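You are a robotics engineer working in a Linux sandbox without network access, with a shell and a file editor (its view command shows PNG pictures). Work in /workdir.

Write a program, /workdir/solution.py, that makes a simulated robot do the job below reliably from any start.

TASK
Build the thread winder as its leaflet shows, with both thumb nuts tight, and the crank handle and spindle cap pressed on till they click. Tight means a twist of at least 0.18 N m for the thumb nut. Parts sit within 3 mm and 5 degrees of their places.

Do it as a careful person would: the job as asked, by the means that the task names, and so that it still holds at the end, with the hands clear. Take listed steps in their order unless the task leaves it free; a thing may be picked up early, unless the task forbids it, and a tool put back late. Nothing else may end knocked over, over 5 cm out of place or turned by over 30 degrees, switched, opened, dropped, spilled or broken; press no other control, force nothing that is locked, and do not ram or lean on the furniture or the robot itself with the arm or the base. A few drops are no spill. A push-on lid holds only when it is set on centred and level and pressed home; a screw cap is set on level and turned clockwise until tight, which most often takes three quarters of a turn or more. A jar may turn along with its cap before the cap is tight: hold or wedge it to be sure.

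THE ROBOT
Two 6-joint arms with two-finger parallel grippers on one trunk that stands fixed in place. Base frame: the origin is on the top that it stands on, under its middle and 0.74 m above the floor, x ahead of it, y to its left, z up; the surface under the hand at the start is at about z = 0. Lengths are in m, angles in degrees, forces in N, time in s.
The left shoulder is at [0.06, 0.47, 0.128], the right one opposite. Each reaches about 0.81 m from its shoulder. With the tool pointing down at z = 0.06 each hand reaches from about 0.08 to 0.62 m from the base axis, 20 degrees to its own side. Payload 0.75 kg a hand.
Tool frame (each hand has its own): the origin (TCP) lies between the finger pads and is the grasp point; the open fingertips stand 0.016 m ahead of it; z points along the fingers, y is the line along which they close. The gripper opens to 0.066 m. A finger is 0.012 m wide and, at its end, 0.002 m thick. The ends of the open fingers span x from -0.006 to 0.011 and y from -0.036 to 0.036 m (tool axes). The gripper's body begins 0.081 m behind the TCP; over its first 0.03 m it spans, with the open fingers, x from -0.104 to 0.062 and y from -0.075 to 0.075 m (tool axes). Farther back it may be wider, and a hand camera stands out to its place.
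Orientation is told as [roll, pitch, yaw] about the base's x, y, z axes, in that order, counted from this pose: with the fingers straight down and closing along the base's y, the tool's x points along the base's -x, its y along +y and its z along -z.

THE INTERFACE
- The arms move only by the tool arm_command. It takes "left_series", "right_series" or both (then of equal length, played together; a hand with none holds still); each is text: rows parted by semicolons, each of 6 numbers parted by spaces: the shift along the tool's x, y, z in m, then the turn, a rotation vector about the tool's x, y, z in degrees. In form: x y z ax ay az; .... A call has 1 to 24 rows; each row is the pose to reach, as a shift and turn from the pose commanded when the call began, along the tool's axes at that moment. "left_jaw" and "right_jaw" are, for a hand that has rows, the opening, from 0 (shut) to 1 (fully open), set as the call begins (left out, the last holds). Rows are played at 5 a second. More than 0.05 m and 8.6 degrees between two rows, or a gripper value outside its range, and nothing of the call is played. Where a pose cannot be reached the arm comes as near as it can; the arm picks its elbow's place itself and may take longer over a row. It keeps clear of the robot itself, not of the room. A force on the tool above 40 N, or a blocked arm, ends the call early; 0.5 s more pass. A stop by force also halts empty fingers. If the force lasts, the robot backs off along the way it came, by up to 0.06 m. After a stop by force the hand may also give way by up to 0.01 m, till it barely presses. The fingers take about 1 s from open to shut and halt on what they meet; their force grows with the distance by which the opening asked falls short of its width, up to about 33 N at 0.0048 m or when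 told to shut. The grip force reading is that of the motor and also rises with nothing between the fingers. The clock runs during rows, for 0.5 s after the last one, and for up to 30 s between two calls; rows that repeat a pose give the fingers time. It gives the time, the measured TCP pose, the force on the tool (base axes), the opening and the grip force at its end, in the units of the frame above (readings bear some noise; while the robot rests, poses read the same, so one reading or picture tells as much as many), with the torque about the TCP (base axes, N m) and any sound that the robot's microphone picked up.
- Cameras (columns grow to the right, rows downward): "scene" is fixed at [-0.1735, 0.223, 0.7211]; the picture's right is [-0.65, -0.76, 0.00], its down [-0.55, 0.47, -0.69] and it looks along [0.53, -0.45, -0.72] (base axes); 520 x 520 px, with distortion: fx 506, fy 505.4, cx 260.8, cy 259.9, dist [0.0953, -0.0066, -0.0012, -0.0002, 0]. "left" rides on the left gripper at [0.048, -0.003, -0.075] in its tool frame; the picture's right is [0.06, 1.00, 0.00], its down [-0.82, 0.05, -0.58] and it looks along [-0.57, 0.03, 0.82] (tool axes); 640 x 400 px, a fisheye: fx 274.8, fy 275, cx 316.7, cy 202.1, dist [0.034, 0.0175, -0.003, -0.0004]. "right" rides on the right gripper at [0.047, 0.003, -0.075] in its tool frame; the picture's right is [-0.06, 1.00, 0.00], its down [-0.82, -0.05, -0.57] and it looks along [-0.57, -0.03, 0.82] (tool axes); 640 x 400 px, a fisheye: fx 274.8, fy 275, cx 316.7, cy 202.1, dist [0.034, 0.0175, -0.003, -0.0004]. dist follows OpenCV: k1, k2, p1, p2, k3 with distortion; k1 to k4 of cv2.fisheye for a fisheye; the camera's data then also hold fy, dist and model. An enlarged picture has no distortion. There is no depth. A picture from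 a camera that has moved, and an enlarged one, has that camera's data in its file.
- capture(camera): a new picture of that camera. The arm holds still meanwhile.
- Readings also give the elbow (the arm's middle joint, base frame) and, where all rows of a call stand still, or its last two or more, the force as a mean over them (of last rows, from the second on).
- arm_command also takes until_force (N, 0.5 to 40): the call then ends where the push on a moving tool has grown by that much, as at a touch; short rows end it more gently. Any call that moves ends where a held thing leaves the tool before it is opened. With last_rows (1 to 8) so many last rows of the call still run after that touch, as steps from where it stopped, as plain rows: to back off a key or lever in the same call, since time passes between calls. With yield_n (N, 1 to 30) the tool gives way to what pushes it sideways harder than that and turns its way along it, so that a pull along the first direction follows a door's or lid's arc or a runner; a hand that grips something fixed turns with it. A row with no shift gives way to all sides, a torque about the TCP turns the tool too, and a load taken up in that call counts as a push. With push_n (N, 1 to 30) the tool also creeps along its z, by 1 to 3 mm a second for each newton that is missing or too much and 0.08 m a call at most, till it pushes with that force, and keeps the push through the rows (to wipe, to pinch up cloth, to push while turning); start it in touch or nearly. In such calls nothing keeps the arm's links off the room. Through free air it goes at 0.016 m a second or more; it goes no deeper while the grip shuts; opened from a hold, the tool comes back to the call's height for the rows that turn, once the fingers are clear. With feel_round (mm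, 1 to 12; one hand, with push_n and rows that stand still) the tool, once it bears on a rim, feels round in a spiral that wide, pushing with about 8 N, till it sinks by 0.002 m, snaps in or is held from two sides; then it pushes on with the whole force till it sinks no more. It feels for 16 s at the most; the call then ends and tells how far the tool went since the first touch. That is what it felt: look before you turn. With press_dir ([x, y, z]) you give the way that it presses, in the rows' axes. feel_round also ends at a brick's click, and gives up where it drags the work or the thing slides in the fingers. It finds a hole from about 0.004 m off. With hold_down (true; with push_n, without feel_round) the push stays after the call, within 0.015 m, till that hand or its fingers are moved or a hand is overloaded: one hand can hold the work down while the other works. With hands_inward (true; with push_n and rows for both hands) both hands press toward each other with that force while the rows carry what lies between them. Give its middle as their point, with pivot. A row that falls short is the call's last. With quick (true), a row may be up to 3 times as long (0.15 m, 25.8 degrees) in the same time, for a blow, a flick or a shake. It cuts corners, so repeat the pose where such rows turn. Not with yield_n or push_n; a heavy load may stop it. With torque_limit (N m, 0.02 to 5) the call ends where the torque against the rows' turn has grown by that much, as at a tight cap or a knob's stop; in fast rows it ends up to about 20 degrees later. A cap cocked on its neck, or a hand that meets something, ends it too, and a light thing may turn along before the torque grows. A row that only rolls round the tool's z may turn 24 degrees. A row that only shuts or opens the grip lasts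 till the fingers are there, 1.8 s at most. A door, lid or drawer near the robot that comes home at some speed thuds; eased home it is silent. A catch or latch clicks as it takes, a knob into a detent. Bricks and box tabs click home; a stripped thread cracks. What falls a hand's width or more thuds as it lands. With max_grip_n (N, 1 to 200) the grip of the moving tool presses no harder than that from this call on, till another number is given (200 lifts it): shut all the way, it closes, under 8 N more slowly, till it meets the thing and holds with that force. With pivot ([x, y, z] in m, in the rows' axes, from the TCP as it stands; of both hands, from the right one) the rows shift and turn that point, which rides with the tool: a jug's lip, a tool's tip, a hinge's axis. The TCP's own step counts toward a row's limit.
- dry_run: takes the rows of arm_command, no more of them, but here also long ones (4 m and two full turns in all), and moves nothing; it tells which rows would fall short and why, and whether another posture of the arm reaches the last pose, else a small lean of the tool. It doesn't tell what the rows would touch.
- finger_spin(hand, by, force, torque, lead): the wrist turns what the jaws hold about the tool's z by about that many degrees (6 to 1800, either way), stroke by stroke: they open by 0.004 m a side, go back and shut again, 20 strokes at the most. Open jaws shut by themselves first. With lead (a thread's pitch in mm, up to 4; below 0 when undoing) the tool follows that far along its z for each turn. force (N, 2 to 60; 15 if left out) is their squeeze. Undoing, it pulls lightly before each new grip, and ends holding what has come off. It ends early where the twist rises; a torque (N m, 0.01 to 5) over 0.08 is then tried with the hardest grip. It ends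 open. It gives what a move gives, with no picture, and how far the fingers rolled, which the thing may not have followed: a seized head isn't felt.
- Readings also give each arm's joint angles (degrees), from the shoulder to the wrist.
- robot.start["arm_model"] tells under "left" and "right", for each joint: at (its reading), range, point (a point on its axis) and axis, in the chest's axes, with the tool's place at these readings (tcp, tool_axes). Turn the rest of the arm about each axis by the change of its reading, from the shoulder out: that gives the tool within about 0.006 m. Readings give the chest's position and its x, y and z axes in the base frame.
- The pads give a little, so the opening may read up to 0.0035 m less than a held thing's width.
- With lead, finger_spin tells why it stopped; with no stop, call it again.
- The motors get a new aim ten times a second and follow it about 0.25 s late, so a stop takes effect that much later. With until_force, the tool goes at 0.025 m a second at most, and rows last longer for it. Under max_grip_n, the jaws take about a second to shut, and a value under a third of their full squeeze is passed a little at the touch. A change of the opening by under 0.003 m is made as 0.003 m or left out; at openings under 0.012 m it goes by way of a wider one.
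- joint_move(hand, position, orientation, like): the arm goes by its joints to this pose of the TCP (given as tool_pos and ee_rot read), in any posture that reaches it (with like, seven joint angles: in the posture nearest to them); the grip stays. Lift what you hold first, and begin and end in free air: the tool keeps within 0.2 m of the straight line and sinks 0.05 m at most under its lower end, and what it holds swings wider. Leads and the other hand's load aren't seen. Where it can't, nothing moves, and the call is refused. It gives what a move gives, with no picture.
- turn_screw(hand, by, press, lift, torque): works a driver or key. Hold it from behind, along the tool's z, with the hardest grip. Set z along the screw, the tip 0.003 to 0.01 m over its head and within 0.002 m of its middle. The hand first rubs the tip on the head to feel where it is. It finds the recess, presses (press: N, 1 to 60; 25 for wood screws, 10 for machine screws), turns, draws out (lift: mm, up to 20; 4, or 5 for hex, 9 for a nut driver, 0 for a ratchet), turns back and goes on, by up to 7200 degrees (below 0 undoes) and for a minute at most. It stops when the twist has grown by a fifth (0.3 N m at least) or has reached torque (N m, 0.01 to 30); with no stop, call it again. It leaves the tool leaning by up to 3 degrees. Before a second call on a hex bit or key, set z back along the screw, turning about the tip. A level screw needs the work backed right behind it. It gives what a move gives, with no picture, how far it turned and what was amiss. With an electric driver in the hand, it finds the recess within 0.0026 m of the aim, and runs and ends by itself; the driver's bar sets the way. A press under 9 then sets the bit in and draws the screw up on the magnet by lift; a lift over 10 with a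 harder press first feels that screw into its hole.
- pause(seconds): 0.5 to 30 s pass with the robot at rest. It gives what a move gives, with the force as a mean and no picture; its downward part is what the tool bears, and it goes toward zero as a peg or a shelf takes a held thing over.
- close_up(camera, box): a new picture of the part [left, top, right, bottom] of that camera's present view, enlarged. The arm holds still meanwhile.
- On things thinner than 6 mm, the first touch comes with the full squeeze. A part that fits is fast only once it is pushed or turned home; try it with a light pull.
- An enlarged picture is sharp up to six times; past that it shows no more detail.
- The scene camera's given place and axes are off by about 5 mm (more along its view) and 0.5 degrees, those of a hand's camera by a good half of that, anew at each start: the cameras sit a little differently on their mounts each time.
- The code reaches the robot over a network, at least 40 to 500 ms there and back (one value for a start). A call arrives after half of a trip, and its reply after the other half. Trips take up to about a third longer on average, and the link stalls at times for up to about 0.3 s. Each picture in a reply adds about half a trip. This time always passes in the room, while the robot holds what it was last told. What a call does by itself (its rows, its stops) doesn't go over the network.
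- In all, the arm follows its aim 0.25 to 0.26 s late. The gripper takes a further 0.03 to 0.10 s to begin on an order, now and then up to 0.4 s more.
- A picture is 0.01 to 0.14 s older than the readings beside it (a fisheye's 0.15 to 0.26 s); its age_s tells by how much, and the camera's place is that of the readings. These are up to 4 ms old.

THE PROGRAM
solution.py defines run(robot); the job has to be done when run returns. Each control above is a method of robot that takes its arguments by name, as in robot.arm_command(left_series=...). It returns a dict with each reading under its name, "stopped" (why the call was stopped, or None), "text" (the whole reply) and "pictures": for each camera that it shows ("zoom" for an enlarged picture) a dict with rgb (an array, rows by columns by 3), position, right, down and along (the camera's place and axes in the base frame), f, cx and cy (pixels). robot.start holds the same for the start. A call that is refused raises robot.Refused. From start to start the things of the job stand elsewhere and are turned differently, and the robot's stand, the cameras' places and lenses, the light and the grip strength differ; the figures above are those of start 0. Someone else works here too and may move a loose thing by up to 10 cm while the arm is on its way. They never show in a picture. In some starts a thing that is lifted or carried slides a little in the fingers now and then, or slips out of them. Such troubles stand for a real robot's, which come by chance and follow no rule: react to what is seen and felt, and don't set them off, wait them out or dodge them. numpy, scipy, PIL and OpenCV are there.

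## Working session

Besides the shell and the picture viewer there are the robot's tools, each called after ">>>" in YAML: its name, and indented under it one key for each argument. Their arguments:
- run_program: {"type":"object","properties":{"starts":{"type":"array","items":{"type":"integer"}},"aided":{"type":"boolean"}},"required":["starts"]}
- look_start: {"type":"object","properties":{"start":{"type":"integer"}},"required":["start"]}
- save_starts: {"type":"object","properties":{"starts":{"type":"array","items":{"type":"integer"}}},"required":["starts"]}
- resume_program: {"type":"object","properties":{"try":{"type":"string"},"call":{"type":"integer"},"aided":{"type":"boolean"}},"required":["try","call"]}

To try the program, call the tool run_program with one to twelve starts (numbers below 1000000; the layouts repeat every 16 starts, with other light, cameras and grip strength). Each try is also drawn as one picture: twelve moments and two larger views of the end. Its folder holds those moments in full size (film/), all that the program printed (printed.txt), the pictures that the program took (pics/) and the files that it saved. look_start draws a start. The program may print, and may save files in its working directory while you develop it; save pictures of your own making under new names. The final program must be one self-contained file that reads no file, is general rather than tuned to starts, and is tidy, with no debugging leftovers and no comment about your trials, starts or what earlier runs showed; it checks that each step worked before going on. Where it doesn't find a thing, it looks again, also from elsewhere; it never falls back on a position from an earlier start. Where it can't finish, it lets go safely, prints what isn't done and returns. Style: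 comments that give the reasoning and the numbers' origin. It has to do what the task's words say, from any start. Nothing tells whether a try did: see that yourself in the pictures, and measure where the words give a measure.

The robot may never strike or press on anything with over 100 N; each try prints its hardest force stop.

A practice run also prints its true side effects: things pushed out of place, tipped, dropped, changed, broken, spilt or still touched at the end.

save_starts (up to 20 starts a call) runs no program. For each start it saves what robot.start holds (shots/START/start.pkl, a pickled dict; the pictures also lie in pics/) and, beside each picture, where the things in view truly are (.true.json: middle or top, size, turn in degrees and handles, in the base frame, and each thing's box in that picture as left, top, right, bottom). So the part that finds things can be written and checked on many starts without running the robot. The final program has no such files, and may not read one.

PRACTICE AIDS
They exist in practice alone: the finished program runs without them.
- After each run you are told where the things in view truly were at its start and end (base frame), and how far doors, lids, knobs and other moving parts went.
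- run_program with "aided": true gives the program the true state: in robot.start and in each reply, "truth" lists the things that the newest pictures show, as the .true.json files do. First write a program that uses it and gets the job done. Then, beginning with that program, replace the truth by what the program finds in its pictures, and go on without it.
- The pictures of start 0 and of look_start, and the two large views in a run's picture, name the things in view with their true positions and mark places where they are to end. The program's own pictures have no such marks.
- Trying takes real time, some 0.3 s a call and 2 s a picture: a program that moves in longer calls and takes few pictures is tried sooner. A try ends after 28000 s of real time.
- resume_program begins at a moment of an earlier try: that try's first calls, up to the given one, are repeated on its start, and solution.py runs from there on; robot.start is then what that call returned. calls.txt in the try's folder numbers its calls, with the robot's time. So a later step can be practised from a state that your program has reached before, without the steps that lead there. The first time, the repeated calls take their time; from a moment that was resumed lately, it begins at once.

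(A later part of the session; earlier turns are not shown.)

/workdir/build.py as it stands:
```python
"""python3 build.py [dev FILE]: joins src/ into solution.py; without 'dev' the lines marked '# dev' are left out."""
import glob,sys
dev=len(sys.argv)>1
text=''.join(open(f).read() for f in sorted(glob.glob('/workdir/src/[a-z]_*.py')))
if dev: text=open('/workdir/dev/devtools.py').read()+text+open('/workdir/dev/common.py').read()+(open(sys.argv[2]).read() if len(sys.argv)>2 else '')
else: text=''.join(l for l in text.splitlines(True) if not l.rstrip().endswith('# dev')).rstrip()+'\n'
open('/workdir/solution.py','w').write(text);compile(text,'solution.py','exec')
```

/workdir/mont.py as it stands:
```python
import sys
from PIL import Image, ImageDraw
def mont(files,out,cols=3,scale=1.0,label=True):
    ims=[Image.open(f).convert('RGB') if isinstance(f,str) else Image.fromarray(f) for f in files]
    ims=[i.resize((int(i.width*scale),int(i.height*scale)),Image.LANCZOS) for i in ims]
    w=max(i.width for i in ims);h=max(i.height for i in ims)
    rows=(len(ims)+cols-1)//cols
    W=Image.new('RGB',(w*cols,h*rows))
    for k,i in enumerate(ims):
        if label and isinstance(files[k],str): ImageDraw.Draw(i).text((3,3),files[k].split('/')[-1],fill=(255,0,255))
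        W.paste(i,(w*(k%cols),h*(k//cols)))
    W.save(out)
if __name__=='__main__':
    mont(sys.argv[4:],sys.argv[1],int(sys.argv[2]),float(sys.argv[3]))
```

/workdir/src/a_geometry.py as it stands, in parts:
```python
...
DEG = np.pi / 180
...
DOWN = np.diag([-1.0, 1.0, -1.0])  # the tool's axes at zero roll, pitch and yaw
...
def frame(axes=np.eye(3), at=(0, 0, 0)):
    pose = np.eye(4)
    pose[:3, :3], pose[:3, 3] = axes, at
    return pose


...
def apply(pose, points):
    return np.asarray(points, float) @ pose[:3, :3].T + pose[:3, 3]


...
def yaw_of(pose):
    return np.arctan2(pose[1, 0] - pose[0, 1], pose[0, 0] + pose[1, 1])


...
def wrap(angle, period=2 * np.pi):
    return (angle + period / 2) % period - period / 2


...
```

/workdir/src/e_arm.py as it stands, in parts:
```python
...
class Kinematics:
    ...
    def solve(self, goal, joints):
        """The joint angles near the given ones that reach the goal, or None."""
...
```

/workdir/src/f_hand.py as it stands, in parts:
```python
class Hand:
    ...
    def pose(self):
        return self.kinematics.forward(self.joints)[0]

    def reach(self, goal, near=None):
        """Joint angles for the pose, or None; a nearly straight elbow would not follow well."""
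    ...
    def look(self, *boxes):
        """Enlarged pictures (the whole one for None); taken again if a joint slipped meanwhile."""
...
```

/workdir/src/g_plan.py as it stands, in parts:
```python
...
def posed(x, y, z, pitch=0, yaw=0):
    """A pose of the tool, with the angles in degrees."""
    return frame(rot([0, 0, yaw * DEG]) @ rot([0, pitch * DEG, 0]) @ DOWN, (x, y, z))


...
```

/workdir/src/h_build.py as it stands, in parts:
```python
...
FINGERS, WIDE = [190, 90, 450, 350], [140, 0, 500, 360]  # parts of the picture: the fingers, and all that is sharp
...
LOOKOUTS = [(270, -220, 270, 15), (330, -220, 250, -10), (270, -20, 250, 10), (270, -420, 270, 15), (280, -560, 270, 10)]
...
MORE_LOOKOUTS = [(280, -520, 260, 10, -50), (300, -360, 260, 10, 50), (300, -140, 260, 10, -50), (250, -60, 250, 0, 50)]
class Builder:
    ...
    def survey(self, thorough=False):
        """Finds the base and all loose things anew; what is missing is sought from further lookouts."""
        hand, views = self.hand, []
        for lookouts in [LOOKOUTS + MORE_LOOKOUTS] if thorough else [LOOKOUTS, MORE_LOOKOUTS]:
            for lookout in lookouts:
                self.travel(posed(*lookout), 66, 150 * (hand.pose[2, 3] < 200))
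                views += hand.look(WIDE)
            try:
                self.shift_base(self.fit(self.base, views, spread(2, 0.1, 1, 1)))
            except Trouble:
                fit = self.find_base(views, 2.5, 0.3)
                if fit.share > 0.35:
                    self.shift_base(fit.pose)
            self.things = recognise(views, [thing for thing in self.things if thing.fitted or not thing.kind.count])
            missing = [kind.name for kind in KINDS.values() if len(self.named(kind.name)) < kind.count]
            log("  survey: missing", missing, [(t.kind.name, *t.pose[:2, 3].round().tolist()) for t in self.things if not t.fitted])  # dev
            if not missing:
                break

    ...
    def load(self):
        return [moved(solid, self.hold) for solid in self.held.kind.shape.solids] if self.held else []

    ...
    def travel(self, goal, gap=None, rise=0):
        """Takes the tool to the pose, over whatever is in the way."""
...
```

>>> run_program:
  starts: [64,65]
  aided: true

```text
start 64: the program crashed; ended at 43 s after 33 calls; force stops 0; side effects: none; picture: runs/039_start64/film.png
truly, at the start (base frame, m): winder base middle [0.246, -0.223, 0.033], turned -101.0 degrees; large red gear middle [0.157, 0.03, 0.026], turned -95.0 degrees; white gear middle [0.327, 0.009, 0.006], turned -65.0 degrees; green spindle gear middle [0.442, 0.055, 0.05], turned -77.0 degrees; bridge plate middle [0.389, -0.218, 0.014], turned -87.0 degrees; spacer sleeve middle [0.363, -0.074, 0.009], turned -73.0 degrees; spacer sleeve middle [0.388, 0.004, 0.009], turned -67.0 degrees; empty yellow core middle [0.266, -0.422, 0.031], turned -99.0 degrees; thread guide middle [0.365, -0.382, 0.036], turned -119.0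 degrees; tension disc middle [0.454, -0.262, 0.005], turned -91.0 degrees; tension disc middle [0.375, -0.466, 0.005], turned -123.0 degrees; teal thread spool middle [0.453, -0.486, 0.046], turned -101.0 degrees; thumb nut middle [0.411, -0.051, 0.007], turned 81.0 degrees; thumb nut middle [0.452, -0.197, 0.007], turned 90.0 degrees; crank handle middle [0.218, -0.508, 0.019], turned -63.0 degrees; spindle cap middle [0.197, -0.446, 0.008], turned 109.0 degrees
truly, at the end (base frame, m): winder base middle [0.246, -0.223, 0.033], turned -101.0 degrees; large red gear middle [0.157, 0.03, 0.026], turned -95.0 degrees; white gear middle [0.327, 0.009, 0.006], turned -65.0 degrees; green spindle gear middle [0.442, 0.055, 0.05], turned -77.0 degrees; bridge plate middle [0.389, -0.218, 0.014], turned -87.0 degrees; spacer sleeve middle [0.363, -0.074, 0.009], turned -73.0 degrees; spacer sleeve middle [0.388, 0.004, 0.009], turned -67.0 degrees; empty yellow core middle [0.266, -0.422, 0.031], turned -99.0 degrees; thread guide middle [0.365, -0.382, 0.036], turned -119.0 degrees; tension disc middle [0.454, -0.262, 0.005], turned -91.0 degrees; tension disc middle [0.375, -0.466, 0.005], turned -123.0 degrees; teal thread spool middle [0.453, -0.486, 0.046], turned -101.0 degrees; thumb nut middle [0.411, -0.051, 0.007], turned 81.0 degrees; thumb nut middle [0.452, -0.197, 0.007], turned 90.0 degrees; crank handle middle [0.218, -0.508, 0.019], turned -63.0 degrees; spindle cap middle [0.197, -0.446, 0.008], turned 109.0 degrees
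Traceback (most recent call last):
  File "solution.py", line 1606, in run
    def run(robot): dev_run(robot)
                    ~~~~~~~^^^^^^^
  File "solution.py", line 1595, in dev_run
    robot,b,places,k0=resumed(robot,resume) if resume else fresh(robot)
                                                           ~~~~~^^^^^^^
  File "solution.py", line 1574, in fresh
    b.calibrate();b.survey()
                  ~~~~~~~~^^
  File "solution.py", line 1216, in survey
    self.travel(posed(*lookout), 66, 150 * (hand.pose[2, 3] < 200))
    ~~~~~~~~~~~^^^^^^^^^^^^^^^^^^^^^^^^^^^^^^^^^^^^^^^^^^^^^^^^^^^^
  File "solution.py", line 1246, in travel
    raise Trouble("a pose is out of reach")
<run_path>.Trouble: a pose is out of reach

start 65: the program crashed; ended at 49 s after 33 calls; force stops 0; side effects: none; picture: runs/039_start65/film.png
truly, at the start (base frame, m): winder base middle [0.232, -0.229, 0.033], turned -86.0 degrees; large red gear middle [0.237, 0.024, 0.026], turned -104.0 degrees; white gear middle [0.374, 0.034, 0.006], turned -97.0 degrees; green spindle gear middle [0.447, 0.041, 0.05], turned -57.0 degrees; bridge plate middle [0.355, -0.207, 0.014], turned -91.0 degrees; spacer sleeve middle [0.372, -0.061, 0.009], turned -96.0 degrees; spacer sleeve middle [0.453, -0.026, 0.009], turned -95.0 degrees; empty yellow core middle [0.388, -0.411, 0.031], turned -66.0 degrees; thread guide middle [0.329, -0.429, 0.036], turned -60.0 degrees; tension disc middle [0.393, -0.353, 0.005], turned -89.0 degrees; tension disc middle [0.439, -0.303, 0.005], turned -105.0 degrees; teal thread spool middle [0.34, -0.535, 0.046], turned -123.0 degrees; thumb nut middle [0.414, -0.104, 0.007], turned 96.0 degrees; thumb nut middle [0.456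, -0.207, 0.007], turned 106.0 degrees; crank handle middle [0.115, -0.337, 0.019], turned -62.0 degrees; spindle cap middle [0.262, -0.494, 0.008], turned 117.0 degrees
truly, at the end (base frame, m): winder base middle [0.232, -0.229, 0.033], turned -86.0 degrees; large red gear middle [0.237, 0.024, 0.026], turned -104.0 degrees; white gear middle [0.374, 0.034, 0.006], turned -97.0 degrees; green spindle gear middle [0.447, 0.041, 0.05], turned -57.0 degrees; bridge plate middle [0.355, -0.207, 0.014], turned -91.0 degrees; spacer sleeve middle [0.372, -0.061, 0.009], turned -96.0 degrees; spacer sleeve middle [0.453, -0.026, 0.009], turned -95.0 degrees; empty yellow core middle [0.388, -0.411, 0.031], turned -66.0 degrees; thread guide middle [0.329, -0.429, 0.036], turned -60.0 degrees; tension disc middle [0.393, -0.353, 0.005], turned -89.0 degrees; tension disc middle [0.439, -0.303, 0.005], turned -105.0 degrees; teal thread spool middle [0.34, -0.535, 0.046], turned -123.0 degrees; thumb nut middle [0.414, -0.104, 0.007], turned 96.0 degrees; thumb nut middle [0.456, -0.207, 0.007], turned 106.0 degrees; crank handle middle [0.115, -0.337, 0.019], turned -62.0 degrees; spindle cap middle [0.262, -0.494, 0.008], turned 117.0 degrees
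Traceback (most recent call last):
  File "solution.py", line 1606, in run
    def run(robot): dev_run(robot)
                    ~~~~~~~^^^^^^^
  File "solution.py", line 1595, in dev_run
    robot,b,places,k0=resumed(robot,resume) if resume else fresh(robot)
                                                           ~~~~~^^^^^^^
  File "solution.py", line 1574, in fresh
    b.calibrate();b.survey()
                  ~~~~~~~~^^
  File "solution.py", line 1216, in survey
    self.travel(posed(*lookout), 66, 150 * (hand.pose[2, 3] < 200))
    ~~~~~~~~~~~^^^^^^^^^^^^^^^^^^^^^^^^^^^^^^^^^^^^^^^^^^^^^^^^^^^^
  File "solution.py", line 1246, in travel
    raise Trouble("a pose is out of reach")
<run_path>.Trouble: a pose is out of reach
```

```bash
cd /workdir; cat > /tmp/t.py <<'E'
exec(open('/workdir/dev/load.py').read())
L=pickle.load(open('/workdir/dev/layouts48.pkl','rb'))
class R: pass
d=L[48];r=R();r.start=d['start'];b=Builder(r);h=b.hand
for l in LOOKOUTS+MORE_LOOKOUTS+[(270,-30,235,12),(320,-220,240,-5),(250,-70,230,0,50)]:
    g=posed(*l);dx,dy,_=apply(g,(0,0,-200))-h.kinematics.points[0];be=np.arctan2(dy,dx)
    q=h.kinematics.solve(g,np.array([be,0.5,1.1,0,1.6,wrap(be-yaw_of(g@frame(DOWN)))]));print(l,None if q is None else q/DEG)
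for n,d in L.items(): print(d['cal']['offsets']/DEG)
E
python3 /tmp/t.py
```

```text
(270, -220, 270, 15) [ 43.68   0.86  82.31  10.84 107.55  45.93]
(330, -220, 250, -10) [46.72 -3.01 89.98 -7.24 86.2  46.72]
(270, -20, 250, 10) [ 61.46  41.53  22.04  10.28 120.86  66.34]
(270, -420, 270, 15) [ 10.8  -17.23 101.37   2.98 110.63  11.44]
(280, -560, 270, 10) [-19.47 -16.46  99.96  -3.47 105.96 -20.2 ]
(280, -520, 260, 10, -50) [-17.56 -19.63 104.66   5.52 103.42  33.27]
(300, -360, 260, 10, 50) [ 27.5  -11.88  97.53  -3.94 103.61 -23.17]
(300, -140, 260, 10, -50) [ 49.14   8.61  73.56   9.98  96.13 100.3 ]
(250, -60, 250, 0, 50) [ 65.14  19.83  58.71   0.01 101.51  15.09]
(270, -30, 235, 12) [ 60.24  34.97  37.46  11.37 113.21  64.16]
(320, -220, 240, -5) [45.85 -2.11 90.42 -3.55 88.24 45.8 ]
(250, -70, 230, 0, 50) [64.59 16.96 66.91  0.01 96.18 14.54]
[ 0.    0.4  -0.5  -3.9  -0.2  -1.37]
[ 0.   -0.43  0.32  5.88 -0.07 -3.54]
[-0.    0.41 -0.23 -1.9  -1.12 -3.02]
[ 0.    0.2  -0.25 -1.36  0.28 -0.69]
[ 0.    0.21 -0.57  2.76  0.09  0.87]
[-0.01  0.   -0.47  3.17  3.21 -3.92]
[-0.    0.38 -0.18 -1.71  1.34 -2.03]
[ 0.    0.58 -0.96 -1.79 -0.9  -1.16]
```

```bash
cd /workdir; python3 - <<'E'
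s=open('/workdir/src/h_build.py').read()
s=s.replace("(270, -20, 250, 10)","(270, -35, 235, 10)")
s=s.replace('''            for lookout in lookouts:
                self.travel(posed(*lookout), 66, 150 * (hand.pose[2, 3] < 200))
                views += hand.look(WIDE)
''','''            for pose in [posed(*lookout) for lookout in lookouts]:
                if hand.reach(pose) is not None:
                    self.travel(pose, 66, 150 * (hand.pose[2, 3] < 200))
                    views += hand.look(WIDE)
''')
open('/workdir/src/h_build.py','w').write(s)
E
python3 build.py dev dev/r1.py
```

```text
(no output)
```

>>> run_program:
  starts: [64,65]
  aided: true

```text
start 64: the program ran to its end; ended at 2087 s after 1127 calls; force stops 0; side effects: none; picture: runs/040_start64/film.png
truly, at the start (base frame, m): winder base middle [0.246, -0.223, 0.033], turned -101.0 degrees; large red gear middle [0.157, 0.03, 0.026], turned -95.0 degrees; white gear middle [0.327, 0.009, 0.006], turned -65.0 degrees; green spindle gear middle [0.442, 0.055, 0.05], turned -77.0 degrees; bridge plate middle [0.389, -0.218, 0.014], turned -87.0 degrees; spacer sleeve middle [0.363, -0.074, 0.009], turned -73.0 degrees; spacer sleeve middle [0.388, 0.004, 0.009], turned -67.0 degrees; empty yellow core middle [0.266, -0.422, 0.031], turned -99.0 degrees; thread guide middle [0.365, -0.382, 0.036], turned -119.0 degrees; tension disc middle [0.454, -0.262, 0.005], turned -91.0 degrees; tension disc middle [0.375, -0.466, 0.005], turned -123.0 degrees; teal thread spool middle [0.453, -0.486, 0.046], turned -101.0 degrees; thumb nut middle [0.411, -0.051, 0.007], turned 81.0 degrees; thumb nut middle [0.452, -0.197, 0.007], turned 90.0 degrees; crank handle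 middle [0.218, -0.508, 0.019], turned -63.0 degrees; spindle cap middle [0.197, -0.446, 0.008], turned 109.0 degrees
truly, at the end (base frame, m): winder base middle [0.246, -0.223, 0.033], turned -101.0 degrees; large red gear middle [0.263, -0.142, 0.044], turned 160.0 degrees; white gear middle [0.251, -0.2, 0.024], turned 158.0 degrees; green spindle gear middle [0.242, -0.242, 0.068], turned -87.0 degrees; bridge plate middle [0.254, -0.183, 0.037], turned -102.0 degrees; spacer sleeve middle [0.273, -0.089, 0.024], turned -56.0 degrees; spacer sleeve middle [0.235, -0.279, 0.024], turned -57.0 degrees; empty yellow core middle [0.243, -0.242, 0.076], turned -66.0 degrees; thread guide middle [0.365, -0.382, 0.036], turned -119.0 degrees; tension disc middle [0.196, -0.248, 0.021], turned -63.0 degrees; tension disc middle [0.183, -0.331, 0.031], turned -147.0 degrees; teal thread spool middle [0.453, -0.486, 0.046], turned -101.0 degrees; thumb nut middle [0.273, -0.088, 0.047], turned -68.0 degrees; thumb nut middle [0.235, -0.279, 0.047], turned -18.0 degrees; crank handle middle [0.267, -0.123, 0.078], turned -102.0 degrees; spindle cap middle [0.242, -0.242, 0.116], turned 142.0 degrees
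red gear: the red gear is not where it should be
green gear: the fingers do not get at the green gear
cap: the fingers do not get at the cap
tension disc: the tension disc is not where it should be
tension disc: the base is not where it should be
tension disc: the base is not where it should be
tension disc: the base is not where it should be
tension disc: the base is not where it should be
failed n.py", line 1545, in mount
    raise Trouble(f"the {place.kind.name} could not be mounted")
<run_path>.Trouble: the tension disc could not be mounted

core [-1.   0.3  1.2] yaw 0; cap [-0.8 -0.7  2.2] yaw 0; tension disc [-14.8  -5.6  -5. ] yaw 0; tension disc [-14.8  -5.6 -14. ] yaw 0; thread guide [ 42.7 188.9 -16. ] yaw -18; spool [ 93.5 222.5 -16. ] yaw 0

start 65: the program ran to its end; ended at 2049 s after 991 calls; force stops 0; side effects: none; picture: runs/040_start65/film.png
truly, at the start (base frame, m): winder base middle [0.232, -0.229, 0.033], turned -86.0 degrees; large red gear middle [0.237, 0.024, 0.026], turned -104.0 degrees; white gear middle [0.374, 0.034, 0.006], turned -97.0 degrees; green spindle gear middle [0.447, 0.041, 0.05], turned -57.0 degrees; bridge plate middle [0.355, -0.207, 0.014], turned -91.0 degrees; spacer sleeve middle [0.372, -0.061, 0.009], turned -96.0 degrees; spacer sleeve middle [0.453, -0.026, 0.009], turned -95.0 degrees; empty yellow core middle [0.388, -0.411, 0.031], turned -66.0 degrees; thread guide middle [0.329, -0.429, 0.036], turned -60.0 degrees; tension disc middle [0.393, -0.353, 0.005], turned -89.0 degrees; tension disc middle [0.439, -0.303, 0.005], turned -105.0 degrees; teal thread spool middle [0.34, -0.535, 0.046], turned -123.0 degrees; thumb nut middle [0.414, -0.104, 0.007], turned 96.0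 degrees; thumb nut middle [0.456, -0.207, 0.007], turned 106.0 degrees; crank handle middle [0.115, -0.337, 0.019], turned -62.0 degrees; spindle cap middle [0.262, -0.494, 0.008], turned 117.0 degrees
truly, at the end (base frame, m): winder base middle [0.232, -0.229, 0.033], turned -86.0 degrees; large red gear middle [0.226, -0.147, 0.044], turned 132.0 degrees; white gear middle [0.23, -0.207, 0.024], turned 128.0 degrees; green spindle gear middle [0.233, -0.249, 0.068], turned -71.0 degrees; bridge plate middle [0.229, -0.189, 0.037], turned -86.0 degrees; spacer sleeve middle [0.236, -0.287, 0.024], turned -74.0 degrees; empty yellow core middle [0.233, -0.249, 0.076], turned -15.0 degrees; thread guide middle [0.329, -0.429, 0.036], turned -60.0 degrees; tension disc middle [0.206, -0.364, 0.021], turned -128.0 degrees; tension disc middle [0.149, -0.36, 0.005], turned -21.0 degrees; teal thread spool middle [0.34, -0.535, 0.046], turned -123.0 degrees; thumb nut middle [0.222, -0.093, 0.047], turned 44.0 degrees; thumb nut middle [0.236, -0.287, 0.047], turned -2.0 degrees; crank handle middle [0.224, -0.128, 0.078], turned -85.0 degrees; spindle cap middle [0.233, -0.249, 0.116], turned 167.0 degrees; loom base middle [0.27, 0.43, 0.024], turned -90.0 degrees
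red gear: the red gear is not where it should be
cap: the fingers do not get at the cap
tension disc: the base is not where it should be
tension disc: the base is not where it should be
tension disc: the base is not where it should be
tension disc: the base is not where it should be
failed n.py", line 1545, in mount
    raise Trouble(f"the {place.kind.name} could not be mounted")
<run_path>.Trouble: the tension disc could not be mounted

cap [-0.2 -0.7  2.2] yaw 0; tension disc [ 0.   0.3 -9. ] yaw 0; thread guide [115.6 124.5 -16. ] yaw 26; spool [187.6  55.5 -16. ] yaw 0
```

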